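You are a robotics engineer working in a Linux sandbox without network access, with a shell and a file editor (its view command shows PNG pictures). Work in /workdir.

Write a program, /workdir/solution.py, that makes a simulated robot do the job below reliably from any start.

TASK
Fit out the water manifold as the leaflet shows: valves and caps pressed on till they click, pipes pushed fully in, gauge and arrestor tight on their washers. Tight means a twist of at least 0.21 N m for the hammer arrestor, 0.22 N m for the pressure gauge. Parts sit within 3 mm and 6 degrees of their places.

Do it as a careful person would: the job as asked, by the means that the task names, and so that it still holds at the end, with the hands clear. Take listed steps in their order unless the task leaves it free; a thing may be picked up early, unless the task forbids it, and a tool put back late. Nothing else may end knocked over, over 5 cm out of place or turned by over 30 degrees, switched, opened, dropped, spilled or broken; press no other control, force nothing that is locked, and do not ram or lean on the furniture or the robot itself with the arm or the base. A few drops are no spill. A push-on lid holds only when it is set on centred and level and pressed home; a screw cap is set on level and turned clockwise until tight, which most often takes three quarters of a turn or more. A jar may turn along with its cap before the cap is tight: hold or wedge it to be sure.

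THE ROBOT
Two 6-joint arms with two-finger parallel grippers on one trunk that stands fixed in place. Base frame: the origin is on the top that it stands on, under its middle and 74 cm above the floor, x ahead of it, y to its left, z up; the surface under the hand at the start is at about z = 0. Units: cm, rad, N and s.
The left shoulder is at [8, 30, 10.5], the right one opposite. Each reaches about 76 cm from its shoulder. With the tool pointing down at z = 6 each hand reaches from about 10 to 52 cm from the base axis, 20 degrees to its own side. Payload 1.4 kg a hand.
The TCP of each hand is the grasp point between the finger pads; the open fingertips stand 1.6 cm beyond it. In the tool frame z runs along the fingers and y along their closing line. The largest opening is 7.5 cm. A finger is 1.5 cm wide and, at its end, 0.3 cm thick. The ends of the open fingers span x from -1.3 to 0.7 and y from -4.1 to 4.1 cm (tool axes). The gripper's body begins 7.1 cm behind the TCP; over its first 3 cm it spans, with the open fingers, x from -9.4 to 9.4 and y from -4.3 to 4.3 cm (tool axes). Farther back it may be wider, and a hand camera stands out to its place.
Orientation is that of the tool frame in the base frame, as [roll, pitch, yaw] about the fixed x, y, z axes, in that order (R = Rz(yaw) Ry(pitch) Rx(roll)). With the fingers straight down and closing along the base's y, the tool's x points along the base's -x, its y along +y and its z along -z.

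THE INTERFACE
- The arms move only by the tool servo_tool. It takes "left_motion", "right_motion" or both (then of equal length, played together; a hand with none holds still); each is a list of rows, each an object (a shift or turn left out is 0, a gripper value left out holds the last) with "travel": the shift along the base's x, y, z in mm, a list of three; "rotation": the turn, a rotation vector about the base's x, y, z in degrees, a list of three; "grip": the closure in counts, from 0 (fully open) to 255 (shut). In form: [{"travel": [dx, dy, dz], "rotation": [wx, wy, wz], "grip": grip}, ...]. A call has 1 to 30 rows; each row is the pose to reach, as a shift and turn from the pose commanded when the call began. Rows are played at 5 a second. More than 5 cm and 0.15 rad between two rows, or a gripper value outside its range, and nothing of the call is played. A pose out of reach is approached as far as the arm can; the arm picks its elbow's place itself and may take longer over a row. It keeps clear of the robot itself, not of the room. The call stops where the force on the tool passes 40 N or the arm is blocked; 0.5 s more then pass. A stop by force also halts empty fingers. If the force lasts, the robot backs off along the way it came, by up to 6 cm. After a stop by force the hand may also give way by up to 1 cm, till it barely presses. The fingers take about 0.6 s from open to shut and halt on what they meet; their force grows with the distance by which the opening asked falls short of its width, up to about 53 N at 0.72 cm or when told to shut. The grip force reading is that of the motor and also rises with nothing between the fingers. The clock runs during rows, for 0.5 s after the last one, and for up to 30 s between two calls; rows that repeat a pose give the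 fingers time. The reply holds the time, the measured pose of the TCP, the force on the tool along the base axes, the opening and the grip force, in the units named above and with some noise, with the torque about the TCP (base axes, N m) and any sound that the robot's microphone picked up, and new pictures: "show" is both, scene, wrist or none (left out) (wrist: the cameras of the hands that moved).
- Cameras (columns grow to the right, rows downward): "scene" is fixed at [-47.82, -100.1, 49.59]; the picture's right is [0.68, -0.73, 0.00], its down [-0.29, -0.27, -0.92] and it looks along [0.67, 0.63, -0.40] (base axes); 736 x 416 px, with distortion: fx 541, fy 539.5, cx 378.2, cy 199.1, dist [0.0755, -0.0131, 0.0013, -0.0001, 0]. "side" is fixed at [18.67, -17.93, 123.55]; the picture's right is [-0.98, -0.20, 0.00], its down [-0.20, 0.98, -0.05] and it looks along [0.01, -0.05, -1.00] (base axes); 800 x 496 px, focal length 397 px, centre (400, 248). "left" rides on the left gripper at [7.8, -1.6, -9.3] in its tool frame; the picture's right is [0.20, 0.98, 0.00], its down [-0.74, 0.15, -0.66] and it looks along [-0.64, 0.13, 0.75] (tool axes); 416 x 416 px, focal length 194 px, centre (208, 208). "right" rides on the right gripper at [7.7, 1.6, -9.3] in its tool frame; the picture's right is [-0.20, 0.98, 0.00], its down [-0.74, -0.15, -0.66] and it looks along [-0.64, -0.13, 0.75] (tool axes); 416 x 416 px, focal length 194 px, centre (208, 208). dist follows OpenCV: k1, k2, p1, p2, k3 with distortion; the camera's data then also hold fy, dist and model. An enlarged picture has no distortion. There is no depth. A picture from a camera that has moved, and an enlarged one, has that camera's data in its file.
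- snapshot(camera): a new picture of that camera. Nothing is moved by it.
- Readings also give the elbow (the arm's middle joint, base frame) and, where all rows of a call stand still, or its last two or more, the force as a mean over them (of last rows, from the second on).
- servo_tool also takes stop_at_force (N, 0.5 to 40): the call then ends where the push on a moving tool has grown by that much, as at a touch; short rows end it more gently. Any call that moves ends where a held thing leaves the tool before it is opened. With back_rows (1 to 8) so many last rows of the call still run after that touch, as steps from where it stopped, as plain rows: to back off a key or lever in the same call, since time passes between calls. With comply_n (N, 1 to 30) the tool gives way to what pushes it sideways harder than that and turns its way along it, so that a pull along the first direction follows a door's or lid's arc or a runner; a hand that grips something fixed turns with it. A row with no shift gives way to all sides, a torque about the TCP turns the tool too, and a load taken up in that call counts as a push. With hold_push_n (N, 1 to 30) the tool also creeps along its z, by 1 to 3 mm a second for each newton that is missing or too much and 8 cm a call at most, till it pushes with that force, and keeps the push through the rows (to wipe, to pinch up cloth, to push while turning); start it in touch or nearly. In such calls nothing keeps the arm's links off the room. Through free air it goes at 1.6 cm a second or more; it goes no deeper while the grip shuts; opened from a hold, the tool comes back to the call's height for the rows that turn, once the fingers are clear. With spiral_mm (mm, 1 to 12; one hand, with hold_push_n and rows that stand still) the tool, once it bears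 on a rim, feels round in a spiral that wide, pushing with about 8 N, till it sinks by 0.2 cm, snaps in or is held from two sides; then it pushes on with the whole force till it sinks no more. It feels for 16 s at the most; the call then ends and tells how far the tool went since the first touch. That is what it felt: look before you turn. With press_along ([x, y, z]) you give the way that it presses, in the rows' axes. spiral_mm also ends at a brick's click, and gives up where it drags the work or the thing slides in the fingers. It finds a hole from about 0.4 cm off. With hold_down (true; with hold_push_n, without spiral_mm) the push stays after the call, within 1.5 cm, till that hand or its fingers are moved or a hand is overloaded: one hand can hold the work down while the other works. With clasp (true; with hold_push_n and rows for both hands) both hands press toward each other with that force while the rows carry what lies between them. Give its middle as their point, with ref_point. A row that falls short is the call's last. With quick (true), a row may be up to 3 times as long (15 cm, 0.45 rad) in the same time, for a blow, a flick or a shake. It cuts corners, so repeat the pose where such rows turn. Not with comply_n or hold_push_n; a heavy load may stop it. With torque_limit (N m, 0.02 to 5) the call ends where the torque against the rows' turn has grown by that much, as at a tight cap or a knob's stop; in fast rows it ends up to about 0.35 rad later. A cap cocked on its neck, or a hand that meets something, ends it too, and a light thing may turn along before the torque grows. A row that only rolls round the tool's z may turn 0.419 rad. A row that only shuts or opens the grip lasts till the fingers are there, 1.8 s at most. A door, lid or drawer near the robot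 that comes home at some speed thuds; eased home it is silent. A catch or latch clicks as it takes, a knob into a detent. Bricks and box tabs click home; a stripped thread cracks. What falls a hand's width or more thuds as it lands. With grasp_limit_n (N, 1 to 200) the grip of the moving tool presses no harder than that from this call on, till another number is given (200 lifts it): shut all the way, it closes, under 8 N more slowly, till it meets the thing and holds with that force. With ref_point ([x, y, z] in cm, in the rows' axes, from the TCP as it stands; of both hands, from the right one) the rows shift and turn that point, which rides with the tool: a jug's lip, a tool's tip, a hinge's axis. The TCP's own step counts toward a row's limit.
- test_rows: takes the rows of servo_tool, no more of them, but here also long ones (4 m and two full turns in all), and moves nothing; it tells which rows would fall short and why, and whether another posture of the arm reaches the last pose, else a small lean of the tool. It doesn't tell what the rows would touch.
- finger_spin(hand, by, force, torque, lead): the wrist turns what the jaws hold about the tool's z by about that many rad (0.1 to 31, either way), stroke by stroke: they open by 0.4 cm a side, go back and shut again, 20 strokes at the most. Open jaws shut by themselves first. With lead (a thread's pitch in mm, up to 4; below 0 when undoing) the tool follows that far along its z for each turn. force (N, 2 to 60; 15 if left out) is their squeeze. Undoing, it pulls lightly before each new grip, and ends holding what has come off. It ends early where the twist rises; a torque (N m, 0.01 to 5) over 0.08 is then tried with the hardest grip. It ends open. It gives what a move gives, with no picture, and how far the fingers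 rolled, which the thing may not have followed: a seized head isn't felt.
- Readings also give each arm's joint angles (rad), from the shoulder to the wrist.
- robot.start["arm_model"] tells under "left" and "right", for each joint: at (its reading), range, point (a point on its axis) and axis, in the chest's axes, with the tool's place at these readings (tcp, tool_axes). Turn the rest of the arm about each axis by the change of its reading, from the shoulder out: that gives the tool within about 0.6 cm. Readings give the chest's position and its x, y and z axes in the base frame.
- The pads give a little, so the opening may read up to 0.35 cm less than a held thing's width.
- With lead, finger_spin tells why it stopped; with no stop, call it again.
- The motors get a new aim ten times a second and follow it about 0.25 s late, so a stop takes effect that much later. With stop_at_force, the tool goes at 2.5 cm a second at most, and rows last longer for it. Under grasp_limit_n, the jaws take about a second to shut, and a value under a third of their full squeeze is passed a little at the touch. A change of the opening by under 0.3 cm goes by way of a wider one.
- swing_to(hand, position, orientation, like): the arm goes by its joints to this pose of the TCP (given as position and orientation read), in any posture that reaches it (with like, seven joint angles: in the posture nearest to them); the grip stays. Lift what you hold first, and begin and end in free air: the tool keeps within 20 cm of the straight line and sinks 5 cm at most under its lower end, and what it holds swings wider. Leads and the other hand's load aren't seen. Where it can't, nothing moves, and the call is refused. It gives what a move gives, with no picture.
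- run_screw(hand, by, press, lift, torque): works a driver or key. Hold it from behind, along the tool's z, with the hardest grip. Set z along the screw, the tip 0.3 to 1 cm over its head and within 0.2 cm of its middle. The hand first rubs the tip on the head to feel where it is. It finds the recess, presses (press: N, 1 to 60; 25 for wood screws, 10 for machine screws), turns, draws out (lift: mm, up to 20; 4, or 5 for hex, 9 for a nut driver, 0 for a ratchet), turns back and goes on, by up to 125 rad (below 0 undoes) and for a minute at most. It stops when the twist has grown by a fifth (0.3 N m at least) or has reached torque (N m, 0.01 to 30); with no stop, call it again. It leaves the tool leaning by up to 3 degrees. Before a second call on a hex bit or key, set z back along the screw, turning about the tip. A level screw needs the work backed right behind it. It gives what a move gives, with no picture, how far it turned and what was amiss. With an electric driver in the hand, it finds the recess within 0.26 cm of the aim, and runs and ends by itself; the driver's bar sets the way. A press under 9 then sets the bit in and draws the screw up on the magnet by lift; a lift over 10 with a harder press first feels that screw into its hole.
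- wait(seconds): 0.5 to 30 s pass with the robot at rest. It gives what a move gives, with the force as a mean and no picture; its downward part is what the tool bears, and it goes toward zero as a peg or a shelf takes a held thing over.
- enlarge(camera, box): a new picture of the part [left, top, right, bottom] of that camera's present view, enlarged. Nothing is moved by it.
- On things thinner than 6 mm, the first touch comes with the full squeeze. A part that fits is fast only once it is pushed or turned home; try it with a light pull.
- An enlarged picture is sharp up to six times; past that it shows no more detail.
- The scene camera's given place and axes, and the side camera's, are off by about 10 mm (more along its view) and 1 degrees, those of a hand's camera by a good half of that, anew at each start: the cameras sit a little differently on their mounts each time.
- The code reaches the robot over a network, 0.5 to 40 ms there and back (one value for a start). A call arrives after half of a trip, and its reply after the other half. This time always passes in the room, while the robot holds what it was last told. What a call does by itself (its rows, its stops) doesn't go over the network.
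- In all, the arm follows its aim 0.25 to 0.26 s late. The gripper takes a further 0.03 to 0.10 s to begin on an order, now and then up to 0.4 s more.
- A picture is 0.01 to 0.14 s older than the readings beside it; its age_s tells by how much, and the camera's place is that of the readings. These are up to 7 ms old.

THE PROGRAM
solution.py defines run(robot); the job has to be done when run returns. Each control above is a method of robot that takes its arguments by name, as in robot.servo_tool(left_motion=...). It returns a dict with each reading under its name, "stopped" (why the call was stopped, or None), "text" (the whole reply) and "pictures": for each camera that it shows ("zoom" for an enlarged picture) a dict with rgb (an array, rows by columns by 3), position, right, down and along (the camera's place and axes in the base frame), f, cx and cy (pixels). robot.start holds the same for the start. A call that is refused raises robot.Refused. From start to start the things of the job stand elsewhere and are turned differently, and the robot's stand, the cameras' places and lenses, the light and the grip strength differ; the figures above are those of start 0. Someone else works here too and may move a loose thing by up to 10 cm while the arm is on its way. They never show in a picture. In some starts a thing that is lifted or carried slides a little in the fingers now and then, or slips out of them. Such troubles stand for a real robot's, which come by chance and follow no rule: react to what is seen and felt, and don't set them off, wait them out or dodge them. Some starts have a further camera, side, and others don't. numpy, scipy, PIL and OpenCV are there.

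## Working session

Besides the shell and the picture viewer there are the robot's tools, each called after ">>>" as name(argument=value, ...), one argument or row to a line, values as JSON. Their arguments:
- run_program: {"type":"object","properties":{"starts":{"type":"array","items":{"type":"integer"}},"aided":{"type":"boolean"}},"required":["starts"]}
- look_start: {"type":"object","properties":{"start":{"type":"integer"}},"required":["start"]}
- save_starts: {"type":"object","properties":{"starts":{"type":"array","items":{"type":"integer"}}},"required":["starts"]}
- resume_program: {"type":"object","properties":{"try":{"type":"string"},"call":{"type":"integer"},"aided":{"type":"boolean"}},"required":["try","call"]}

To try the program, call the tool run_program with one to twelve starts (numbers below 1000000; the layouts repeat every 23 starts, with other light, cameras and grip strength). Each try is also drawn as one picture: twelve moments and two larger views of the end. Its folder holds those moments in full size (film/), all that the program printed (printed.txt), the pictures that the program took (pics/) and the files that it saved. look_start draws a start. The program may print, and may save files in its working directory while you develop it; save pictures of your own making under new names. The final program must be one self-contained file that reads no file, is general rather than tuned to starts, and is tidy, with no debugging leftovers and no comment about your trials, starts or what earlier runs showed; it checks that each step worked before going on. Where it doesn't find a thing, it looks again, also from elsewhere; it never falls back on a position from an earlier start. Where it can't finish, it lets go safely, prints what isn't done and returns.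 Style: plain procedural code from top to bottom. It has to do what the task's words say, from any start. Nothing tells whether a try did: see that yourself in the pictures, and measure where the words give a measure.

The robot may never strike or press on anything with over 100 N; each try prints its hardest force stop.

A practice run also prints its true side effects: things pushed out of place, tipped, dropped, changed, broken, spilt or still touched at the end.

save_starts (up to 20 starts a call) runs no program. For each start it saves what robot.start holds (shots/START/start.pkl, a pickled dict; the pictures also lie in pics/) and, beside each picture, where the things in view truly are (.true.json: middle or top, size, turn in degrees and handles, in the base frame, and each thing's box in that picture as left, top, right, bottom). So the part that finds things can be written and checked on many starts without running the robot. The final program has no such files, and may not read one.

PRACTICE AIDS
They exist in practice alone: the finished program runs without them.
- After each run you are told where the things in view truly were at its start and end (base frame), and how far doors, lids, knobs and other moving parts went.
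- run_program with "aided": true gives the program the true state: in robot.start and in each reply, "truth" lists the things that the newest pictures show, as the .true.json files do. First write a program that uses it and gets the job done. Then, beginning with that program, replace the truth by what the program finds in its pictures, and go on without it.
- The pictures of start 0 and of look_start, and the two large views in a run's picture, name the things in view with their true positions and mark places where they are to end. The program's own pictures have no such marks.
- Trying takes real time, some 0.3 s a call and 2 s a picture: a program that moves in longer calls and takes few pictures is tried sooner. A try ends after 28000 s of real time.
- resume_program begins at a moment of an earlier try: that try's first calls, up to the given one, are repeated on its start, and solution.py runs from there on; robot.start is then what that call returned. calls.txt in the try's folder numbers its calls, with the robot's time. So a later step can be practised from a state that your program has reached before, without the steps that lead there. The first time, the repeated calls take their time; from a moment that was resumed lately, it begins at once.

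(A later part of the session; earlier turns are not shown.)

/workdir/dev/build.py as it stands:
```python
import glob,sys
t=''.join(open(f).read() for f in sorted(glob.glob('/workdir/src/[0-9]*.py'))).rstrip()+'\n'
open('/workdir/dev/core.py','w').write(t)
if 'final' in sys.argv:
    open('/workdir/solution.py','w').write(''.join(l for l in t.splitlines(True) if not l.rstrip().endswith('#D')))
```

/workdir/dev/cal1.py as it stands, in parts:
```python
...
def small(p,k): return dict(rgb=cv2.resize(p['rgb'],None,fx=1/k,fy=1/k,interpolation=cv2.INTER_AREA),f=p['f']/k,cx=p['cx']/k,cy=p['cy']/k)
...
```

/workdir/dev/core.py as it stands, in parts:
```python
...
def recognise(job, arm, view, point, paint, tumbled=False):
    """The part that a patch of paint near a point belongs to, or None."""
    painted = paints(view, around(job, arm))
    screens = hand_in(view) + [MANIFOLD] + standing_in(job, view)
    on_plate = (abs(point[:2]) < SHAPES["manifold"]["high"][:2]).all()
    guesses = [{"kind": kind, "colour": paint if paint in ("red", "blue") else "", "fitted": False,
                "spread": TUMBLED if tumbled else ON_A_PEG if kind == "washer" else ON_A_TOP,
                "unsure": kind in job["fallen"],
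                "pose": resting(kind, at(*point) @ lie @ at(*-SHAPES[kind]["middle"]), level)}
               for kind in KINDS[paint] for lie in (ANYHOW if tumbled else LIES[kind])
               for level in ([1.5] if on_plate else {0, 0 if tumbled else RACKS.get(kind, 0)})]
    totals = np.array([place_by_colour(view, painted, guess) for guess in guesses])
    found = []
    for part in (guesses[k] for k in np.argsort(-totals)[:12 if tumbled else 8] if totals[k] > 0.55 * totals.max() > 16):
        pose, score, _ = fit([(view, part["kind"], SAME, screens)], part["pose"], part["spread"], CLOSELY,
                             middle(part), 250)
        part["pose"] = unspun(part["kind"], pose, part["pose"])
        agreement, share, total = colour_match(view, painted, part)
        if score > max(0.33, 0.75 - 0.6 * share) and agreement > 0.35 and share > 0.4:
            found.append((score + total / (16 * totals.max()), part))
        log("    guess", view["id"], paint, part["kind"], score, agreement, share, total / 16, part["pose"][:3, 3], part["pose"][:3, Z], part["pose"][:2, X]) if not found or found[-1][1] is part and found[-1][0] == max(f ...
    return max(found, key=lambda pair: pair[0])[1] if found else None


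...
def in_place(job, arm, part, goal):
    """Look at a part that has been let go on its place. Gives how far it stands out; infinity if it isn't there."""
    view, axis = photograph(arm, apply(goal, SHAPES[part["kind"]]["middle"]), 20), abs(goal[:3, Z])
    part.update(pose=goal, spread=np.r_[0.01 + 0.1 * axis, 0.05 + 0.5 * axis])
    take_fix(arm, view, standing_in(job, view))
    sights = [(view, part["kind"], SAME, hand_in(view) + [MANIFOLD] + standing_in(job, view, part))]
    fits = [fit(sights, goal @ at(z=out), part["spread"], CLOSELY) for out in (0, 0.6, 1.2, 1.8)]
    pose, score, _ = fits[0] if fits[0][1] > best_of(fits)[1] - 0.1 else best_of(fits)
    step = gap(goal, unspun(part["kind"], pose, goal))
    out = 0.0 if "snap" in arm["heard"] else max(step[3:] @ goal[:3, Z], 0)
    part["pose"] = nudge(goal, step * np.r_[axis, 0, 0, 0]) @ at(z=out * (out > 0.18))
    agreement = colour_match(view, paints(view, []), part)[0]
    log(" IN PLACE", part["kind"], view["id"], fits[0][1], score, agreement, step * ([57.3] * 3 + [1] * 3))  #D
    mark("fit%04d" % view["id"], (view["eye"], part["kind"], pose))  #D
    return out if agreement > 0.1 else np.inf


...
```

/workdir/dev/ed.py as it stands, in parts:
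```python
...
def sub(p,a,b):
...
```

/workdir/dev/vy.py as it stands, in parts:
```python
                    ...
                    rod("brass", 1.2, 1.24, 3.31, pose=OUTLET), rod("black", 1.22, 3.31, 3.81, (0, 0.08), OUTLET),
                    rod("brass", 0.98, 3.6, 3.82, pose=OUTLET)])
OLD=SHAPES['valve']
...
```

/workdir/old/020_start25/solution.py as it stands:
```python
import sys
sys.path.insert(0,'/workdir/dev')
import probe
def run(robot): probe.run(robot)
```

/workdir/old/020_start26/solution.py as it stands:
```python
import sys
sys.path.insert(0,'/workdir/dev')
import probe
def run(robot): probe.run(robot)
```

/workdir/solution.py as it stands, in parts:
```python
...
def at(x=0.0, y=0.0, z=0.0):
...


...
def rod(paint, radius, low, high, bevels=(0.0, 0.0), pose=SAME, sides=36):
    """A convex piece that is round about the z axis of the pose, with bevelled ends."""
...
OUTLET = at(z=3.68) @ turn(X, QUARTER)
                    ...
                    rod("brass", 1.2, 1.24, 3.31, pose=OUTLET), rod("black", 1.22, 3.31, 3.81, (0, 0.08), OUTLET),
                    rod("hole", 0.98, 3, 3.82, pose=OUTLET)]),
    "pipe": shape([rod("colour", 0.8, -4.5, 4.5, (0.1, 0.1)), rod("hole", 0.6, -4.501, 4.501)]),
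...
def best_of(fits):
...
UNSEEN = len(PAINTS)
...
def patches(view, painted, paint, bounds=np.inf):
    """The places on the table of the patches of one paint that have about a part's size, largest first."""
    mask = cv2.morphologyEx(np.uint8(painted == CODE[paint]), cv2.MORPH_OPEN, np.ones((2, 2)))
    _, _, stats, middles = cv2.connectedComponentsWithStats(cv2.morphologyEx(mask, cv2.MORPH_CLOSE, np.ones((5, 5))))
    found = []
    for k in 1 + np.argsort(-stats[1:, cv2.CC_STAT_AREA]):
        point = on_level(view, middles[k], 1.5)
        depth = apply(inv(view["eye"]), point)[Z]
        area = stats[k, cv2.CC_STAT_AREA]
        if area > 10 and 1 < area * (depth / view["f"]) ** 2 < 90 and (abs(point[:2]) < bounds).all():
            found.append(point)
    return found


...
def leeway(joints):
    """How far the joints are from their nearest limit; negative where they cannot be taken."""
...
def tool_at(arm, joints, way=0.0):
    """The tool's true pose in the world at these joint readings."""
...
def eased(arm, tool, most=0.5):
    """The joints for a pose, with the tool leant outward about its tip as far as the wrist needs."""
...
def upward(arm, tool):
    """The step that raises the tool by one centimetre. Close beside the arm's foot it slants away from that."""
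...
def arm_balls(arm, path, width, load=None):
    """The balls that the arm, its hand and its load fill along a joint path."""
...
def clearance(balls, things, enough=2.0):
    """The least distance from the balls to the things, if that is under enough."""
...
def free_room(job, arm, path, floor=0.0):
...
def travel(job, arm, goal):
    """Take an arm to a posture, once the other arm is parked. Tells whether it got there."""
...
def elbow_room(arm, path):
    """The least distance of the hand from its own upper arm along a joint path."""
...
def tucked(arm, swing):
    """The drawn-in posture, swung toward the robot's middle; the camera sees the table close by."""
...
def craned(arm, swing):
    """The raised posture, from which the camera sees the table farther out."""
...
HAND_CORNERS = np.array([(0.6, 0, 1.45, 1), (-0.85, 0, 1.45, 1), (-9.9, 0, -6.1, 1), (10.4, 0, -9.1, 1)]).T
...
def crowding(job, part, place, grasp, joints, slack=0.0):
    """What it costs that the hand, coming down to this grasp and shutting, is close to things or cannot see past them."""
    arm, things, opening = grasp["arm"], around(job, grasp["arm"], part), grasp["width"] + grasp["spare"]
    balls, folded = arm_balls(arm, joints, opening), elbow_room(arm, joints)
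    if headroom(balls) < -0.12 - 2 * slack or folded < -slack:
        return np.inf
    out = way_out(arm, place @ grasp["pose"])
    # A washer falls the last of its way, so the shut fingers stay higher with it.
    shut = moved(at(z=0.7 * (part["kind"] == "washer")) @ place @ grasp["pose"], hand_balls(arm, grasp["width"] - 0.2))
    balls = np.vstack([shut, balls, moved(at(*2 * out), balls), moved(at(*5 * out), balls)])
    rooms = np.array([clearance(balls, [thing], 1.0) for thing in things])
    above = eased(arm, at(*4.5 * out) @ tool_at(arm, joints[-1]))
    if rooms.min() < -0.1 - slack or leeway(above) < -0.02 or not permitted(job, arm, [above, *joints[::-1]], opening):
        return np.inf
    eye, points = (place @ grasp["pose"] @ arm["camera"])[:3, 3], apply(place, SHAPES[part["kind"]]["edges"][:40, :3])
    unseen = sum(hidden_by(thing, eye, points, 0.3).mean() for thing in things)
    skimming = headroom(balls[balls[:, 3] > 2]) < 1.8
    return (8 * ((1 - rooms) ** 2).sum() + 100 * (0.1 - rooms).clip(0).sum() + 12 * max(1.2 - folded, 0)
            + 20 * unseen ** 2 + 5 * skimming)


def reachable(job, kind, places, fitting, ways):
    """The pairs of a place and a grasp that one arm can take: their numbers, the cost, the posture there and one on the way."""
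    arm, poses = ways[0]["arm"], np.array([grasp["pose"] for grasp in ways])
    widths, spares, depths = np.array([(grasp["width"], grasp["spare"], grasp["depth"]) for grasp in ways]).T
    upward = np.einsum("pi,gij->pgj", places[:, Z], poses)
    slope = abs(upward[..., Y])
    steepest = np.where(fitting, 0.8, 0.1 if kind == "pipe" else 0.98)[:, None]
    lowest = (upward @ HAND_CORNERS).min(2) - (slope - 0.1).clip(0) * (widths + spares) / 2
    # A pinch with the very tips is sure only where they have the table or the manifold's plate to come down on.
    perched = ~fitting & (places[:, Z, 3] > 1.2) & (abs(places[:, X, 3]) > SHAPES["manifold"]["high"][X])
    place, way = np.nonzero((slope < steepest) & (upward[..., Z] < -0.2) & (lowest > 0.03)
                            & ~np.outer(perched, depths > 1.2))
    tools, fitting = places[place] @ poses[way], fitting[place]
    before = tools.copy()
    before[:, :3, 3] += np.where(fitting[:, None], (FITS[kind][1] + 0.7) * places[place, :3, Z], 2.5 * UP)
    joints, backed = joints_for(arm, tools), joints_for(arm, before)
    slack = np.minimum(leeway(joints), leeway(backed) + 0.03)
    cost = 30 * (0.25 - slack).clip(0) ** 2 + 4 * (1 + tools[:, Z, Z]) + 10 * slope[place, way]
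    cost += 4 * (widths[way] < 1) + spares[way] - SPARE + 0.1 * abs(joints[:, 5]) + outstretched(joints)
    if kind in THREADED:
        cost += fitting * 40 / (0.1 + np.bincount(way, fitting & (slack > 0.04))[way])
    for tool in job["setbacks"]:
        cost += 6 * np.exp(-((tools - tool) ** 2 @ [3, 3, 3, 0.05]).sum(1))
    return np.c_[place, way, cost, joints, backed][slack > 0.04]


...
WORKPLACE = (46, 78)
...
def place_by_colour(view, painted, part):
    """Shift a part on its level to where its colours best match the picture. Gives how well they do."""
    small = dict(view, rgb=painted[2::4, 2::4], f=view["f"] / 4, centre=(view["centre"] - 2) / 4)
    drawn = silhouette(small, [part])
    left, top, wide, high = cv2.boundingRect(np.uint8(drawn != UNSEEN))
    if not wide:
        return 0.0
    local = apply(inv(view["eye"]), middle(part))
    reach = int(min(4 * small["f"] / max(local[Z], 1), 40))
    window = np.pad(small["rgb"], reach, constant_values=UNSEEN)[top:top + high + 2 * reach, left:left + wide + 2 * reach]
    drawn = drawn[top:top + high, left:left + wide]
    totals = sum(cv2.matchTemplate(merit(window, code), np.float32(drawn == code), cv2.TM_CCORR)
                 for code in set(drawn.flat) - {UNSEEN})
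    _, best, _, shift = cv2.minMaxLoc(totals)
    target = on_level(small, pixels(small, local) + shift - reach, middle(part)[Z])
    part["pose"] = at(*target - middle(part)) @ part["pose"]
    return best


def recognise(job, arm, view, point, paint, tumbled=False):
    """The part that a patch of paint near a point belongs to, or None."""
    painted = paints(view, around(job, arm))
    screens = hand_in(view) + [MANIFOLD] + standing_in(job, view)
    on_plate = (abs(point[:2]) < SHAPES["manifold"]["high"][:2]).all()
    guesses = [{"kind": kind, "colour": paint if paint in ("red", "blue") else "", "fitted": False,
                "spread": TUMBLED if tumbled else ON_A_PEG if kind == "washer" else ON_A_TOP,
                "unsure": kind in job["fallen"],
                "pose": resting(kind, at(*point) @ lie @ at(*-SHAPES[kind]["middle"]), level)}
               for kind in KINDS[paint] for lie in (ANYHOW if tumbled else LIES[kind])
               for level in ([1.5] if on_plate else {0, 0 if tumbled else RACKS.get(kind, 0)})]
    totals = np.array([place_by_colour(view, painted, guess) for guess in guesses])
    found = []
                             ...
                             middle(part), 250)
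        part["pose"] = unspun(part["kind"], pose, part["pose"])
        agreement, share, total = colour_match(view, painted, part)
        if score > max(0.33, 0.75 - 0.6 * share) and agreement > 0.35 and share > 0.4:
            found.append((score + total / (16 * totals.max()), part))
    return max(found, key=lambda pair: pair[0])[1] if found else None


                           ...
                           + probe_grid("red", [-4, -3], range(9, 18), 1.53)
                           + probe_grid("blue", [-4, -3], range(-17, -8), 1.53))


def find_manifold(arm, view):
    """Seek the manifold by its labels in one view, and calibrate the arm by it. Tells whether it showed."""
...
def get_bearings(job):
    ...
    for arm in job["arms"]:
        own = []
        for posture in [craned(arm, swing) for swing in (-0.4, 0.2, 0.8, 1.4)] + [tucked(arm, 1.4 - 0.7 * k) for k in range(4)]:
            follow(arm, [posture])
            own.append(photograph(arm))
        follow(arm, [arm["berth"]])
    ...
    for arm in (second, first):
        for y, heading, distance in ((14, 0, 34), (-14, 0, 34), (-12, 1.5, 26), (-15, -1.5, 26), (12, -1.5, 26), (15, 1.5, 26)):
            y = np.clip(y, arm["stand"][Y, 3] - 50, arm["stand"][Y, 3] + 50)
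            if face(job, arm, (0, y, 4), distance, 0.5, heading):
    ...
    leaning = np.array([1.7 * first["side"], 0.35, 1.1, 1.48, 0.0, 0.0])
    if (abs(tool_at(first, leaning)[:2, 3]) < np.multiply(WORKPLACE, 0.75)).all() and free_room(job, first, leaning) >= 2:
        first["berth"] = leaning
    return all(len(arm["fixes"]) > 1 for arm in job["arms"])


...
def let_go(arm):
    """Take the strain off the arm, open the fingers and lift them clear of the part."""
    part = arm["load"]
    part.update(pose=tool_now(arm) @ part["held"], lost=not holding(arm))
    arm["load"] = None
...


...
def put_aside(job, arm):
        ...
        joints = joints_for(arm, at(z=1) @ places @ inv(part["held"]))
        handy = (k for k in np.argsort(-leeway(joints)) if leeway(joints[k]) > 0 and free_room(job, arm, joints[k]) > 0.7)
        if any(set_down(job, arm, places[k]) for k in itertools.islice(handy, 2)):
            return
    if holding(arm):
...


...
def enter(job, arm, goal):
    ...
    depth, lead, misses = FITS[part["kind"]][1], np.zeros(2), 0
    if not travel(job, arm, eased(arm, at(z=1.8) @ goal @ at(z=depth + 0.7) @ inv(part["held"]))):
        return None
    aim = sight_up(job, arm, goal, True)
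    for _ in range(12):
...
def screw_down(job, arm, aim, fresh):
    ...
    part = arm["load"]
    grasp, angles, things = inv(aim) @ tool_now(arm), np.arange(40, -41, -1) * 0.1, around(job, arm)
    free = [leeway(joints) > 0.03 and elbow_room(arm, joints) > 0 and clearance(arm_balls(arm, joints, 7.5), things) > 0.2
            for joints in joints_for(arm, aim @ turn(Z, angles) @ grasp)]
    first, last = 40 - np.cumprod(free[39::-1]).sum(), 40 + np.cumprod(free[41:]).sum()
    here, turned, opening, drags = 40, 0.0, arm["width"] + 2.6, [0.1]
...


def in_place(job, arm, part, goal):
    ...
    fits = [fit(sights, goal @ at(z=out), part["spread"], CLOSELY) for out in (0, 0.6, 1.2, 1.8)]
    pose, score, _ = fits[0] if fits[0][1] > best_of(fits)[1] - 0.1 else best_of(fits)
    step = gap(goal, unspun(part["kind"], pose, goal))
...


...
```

```bash
cd /workdir && cat > /tmp/e.py <<'E'
import sys; sys.path.insert(0,'/workdir/dev')
from ed import *
sub(20,'rod("hole", 0.98, 3, 3.82, pose=OUTLET)','rod("brass", 0.98, 3.6, 3.82, pose=OUTLET)')
sub(65,'"""What it costs that the hand, coming down to this grasp and shutting, is close to things or cannot see past them."""',
       '"""What it costs that the hand, coming down to this grasp and shutting, nears things or cannot see past them."""')
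sub(65,'''    """The pairs of a place and a grasp that one arm can take: their numbers, the cost, the posture there and one on the way."""
''','''    """The pairs of a place and a grasp that one arm can take.

    Each row holds their two numbers, the cost, the posture there and one on the way to it.
    """
''')
sub(65,'upward = np.einsum(','rises = np.einsum(')
sub(65,'abs(upward[..., Y])','abs(rises[..., Y])')
sub(65,'(upward @ HAND_CORNERS)','(rises @ HAND_CORNERS)')
sub(65,'(upward[..., Z] < -0.2)','(rises[..., Z] < -0.2)')
sub(68,'''    window = np.pad(small["rgb"], reach, constant_values=UNSEEN)[top:top + high + 2 * reach, left:left + wide + 2 * reach]
''','''    window = np.pad(small["rgb"], reach, constant_values=UNSEEN)
    window = window[top:top + high + 2 * reach, left:left + wide + 2 * reach]
''')
sub(68,'''    found = []
    for part in (guesses[k] for k in np.argsort(-totals)[:12 if tumbled else 8] if totals[k] > 0.55 * totals.max() > 16):
''','''    found, likeliest = [], np.argsort(-totals)[:12 if tumbled else 8]
    for part in (guesses[k] for k in likeliest if totals[k] > 0.55 * totals.max() > 16):
''')
sub(68,'agreement, share, total = colour_match','agreement, share, worth = colour_match')
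sub(68,'score + total / (16','score + worth / (16')
sub(68,'share, total / 16,','share, worth / 16,')
sub(75,'''        own = []
        for posture in [craned(arm, swing) for swing in (-0.4, 0.2, 0.8, 1.4)] + [tucked(arm, 1.4 - 0.7 * k) for k in range(4)]:
''','''        own = []
        for posture in ([craned(arm, swing) for swing in (-0.4, 0.2, 0.8, 1.4)]
                        + [tucked(arm, swing) for swing in (1.4, 0.7, 0, -0.7)]):
''')
sub(75,'''        for y, heading, distance in ((14, 0, 34), (-14, 0, 34), (-12, 1.5, 26), (-15, -1.5, 26), (12, -1.5, 26), (15, 1.5, 26)):
''','''        for y, heading, distance in CALIBRATION_LOOKS:
''')
sub(75,'''range(-17, -8), 1.53))
''','''range(-17, -8), 1.53))
# The close looks that calibrate an arm: the place along the manifold, the camera's heading and its distance.
CALIBRATION_LOOKS = ((14, 0, 34), (-14, 0, 34), (-12, 1.5, 26), (-15, -1.5, 26), (12, -1.5, 26), (15, 1.5, 26))
''')
sub(75,'''    if (abs(tool_at(first, leaning)[:2, 3]) < np.multiply(WORKPLACE, 0.75)).all() and free_room(job, first, leaning) >= 2:
''','''    over_table = (abs(tool_at(first, leaning)[:2, 3]) < np.multiply(WORKPLACE, 0.75)).all()
    if over_table and free_room(job, first, leaning) >= 2:
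''')
sub(78,'''        handy = (k for k in np.argsort(-leeway(joints)) if leeway(joints[k]) > 0 and free_room(job, arm, joints[k]) > 0.7)
''','''        handy = (k for k in np.argsort(-leeway(joints))
                 if leeway(joints[k]) > 0 and free_room(job, arm, joints[k]) > 0.7)
''')
sub(80,'''    free = [leeway(joints) > 0.03 and elbow_room(arm, joints) > 0 and clearance(arm_balls(arm, joints, 7.5), things) > 0.2
''','''    free = [leeway(joints) > 0.03 and elbow_room(arm, joints) > 0
            and clearance(arm_balls(arm, joints, 7.5), things) > 0.2
''')
sub(80,'''    if not travel(job, arm, eased(arm, at(z=1.8) @ goal @ at(z=depth + 0.7) @ inv(part["held"]))):
        return None
''','''    poised = [eased(arm, at(z=rise) @ goal @ at(z=depth + 0.7) @ inv(part["held"])) for rise in (1.8, 1.0, 0.3)]
    if not travel(job, arm, max(poised, key=lambda joints: min(leeway(joints), -0.015))):
        return None
''')
E
python /tmp/e.py && python dev/build.py final && sed -n '/^def get_bearings/,/^def loose/p' solution.py; awk 'length>120{print FNR": "$0}' solution.py
```

```text
def get_bearings(job):
    """Calibrate both arms on the manifold and find what stands in their way. Tells whether that worked."""
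    views = []
    for arm in job["arms"]:
        follow(arm, [craned(arm, 0), tucked(arm, 0)])
        if not any(follow(arm, [tucked(arm, swing)]) and find_fingers(arm) for swing in (0, -0.6, 0.6, -1.2)):
            return False
    for arm in job["arms"]:
        own = []
        for posture in ([craned(arm, swing) for swing in (-0.4, 0.2, 0.8, 1.4)]
                        + [tucked(arm, swing) for swing in (1.4, 0.7, 0, -0.7)]):
            follow(arm, [posture])
            own.append(photograph(arm))
        follow(arm, [arm["berth"]])
        arm["table"] = np.median([tones(view)[:150] for view in own[1:-1]], axis=(0, 1, 2))
        for seeking in (True, False):
            for view in own:
                view.update(table=arm["table"], eye=tool_at(arm, view["joints"], view["way"]) @ arm["camera"])
                if seeking:
                    find_manifold(arm, view)
        views += own if arm["fixes"] else []
    job["arms"].sort(key=lambda arm: -len(arm["fixes"]))
    first, second = job["arms"]
    leaflet = views and find_leaflet(views)
    if not leaflet:
        return False
    stand = first["pedestal"] @ inv(first["foot"]) @ second["foot"]
    second.update(stand=stand, pedestal=stand, trim=np.zeros(len(TRIM_SPREAD)), fixes=[])
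    # The arms keep in front of the leaflet's top edge, or within the room that they have already passed through.
    passed = np.vstack([arm_balls(arm, np.linspace(arm["berth"], tucked(arm, 1.4), 9), 7.5) for arm in job["arms"]])
    limit = max(leaflet["pose"][X, 3] + 15, (passed[:, X] + passed[:, 3]).max() + 2.2)
    job["fixtures"] += [leaflet, {"kind": "backdrop", "pose": at(limit)}]
    for arm in (second, first):
        for y, heading, distance in CALIBRATION_LOOKS:
            y = np.clip(y, arm["stand"][Y, 3] - 50, arm["stand"][Y, 3] + 50)
            if face(job, arm, (0, y, 4), distance, 0.5, heading):
                find_manifold(arm, photograph(arm))
    # Where there is room over the table, the nearer arm parks leaning away, so that the other can work at its foot.
    leaning = np.array([1.7 * first["side"], 0.35, 1.1, 1.48, 0.0, 0.0])
    over_table = (abs(tool_at(first, leaning)[:2, 3]) < np.multiply(WORKPLACE, 0.75)).all()
    if over_table and free_room(job, first, leaning) >= 2:
        first["berth"] = leaning
    return all(len(arm["fixes"]) > 1 for arm in job["arms"])


def loose(job, kind, colour):
```

```bash
cd /workdir && python dev/build.py final && cat > /tmp/chk.py <<'E'
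import ast,builtins,importlib.util,symtable
s=open('/workdir/solution.py').read()
sp=importlib.util.spec_from_file_location('s','/workdir/solution.py'); m=importlib.util.module_from_spec(sp); sp.loader.exec_module(m)
used=set()
def walk(t):
    for x in t.get_symbols():
        if x.is_global() and x.is_referenced():
            used.add(x.get_name())
            if not hasattr(m,x.get_name()) and not hasattr(builtins,x.get_name()): print('undefined',t.get_name(),x.get_name())
    for c in t.get_children(): walk(c)
walk(symtable.symtable(s,'s','exec'))
print('unused globals',[k for k in vars(m) if k not in used and not k.startswith('__')])
for f in ast.parse(s).body:
    if isinstance(f,ast.FunctionDef):
        N=[n for n in ast.walk(f) if isinstance(n,ast.Name)]
        u=({n.id for n in N if isinstance(n.ctx,ast.Store)}|{a.arg for a in f.args.args})-{n.id for n in N if isinstance(n.ctx,ast.Load)}-{'_'}
        if u: print('unused local',f.name,u)
print(len(s.splitlines()))
E
python /tmp/chk.py; grep -n "devlog\|#D\|open(\|poised" solution.py; grep -n '3.6, 3.82' solution.py
```

```text
undefined top x
undefined top z
undefined top yaws
undefined top depth
undefined top cost
undefined top yaw
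undefined top roll
undefined top spin
undefined top y
undefined top kind
undefined top colour
unused globals ['run']
unused local screw_down {'part'}
unused local in_place {'score'}
2028
1718:    poised = [eased(arm, at(z=rise) @ goal @ at(z=depth + 0.7) @ inv(part["held"])) for rise in (1.8, 1.0, 0.3)]
1719:    if not travel(job, arm, max(poised, key=lambda joints: min(leeway(joints), -0.015))):
160:                    rod("brass", 0.98, 3.6, 3.82, pose=OUTLET)]),
```

```bash
cd /workdir && cat > /tmp/e.py <<'E'
import sys; sys.path.insert(0,'/workdir/dev')
from ed import *
sub(80,'''    part = arm["load"]
    grasp, angles, things''','''    grasp, angles, things''')
sub(80,'pose, score, _ = fits[0] if fits[0][1] > best_of(fits)[1] - 0.1 else best_of(fits)','pose, _, _ = fits[0] if fits[0][1] > best_of(fits)[1] - 0.1 else best_of(fits)')
sub(80,'fits[0][1], score, agreement','fits[0][1], best_of(fits)[1], agreement')
E
python /tmp/e.py && python dev/build.py final && python /tmp/chk.py | grep -v "undefined top"; cp solution.py old/solution_1652.py
```

```text
unused globals ['run']
2027
```

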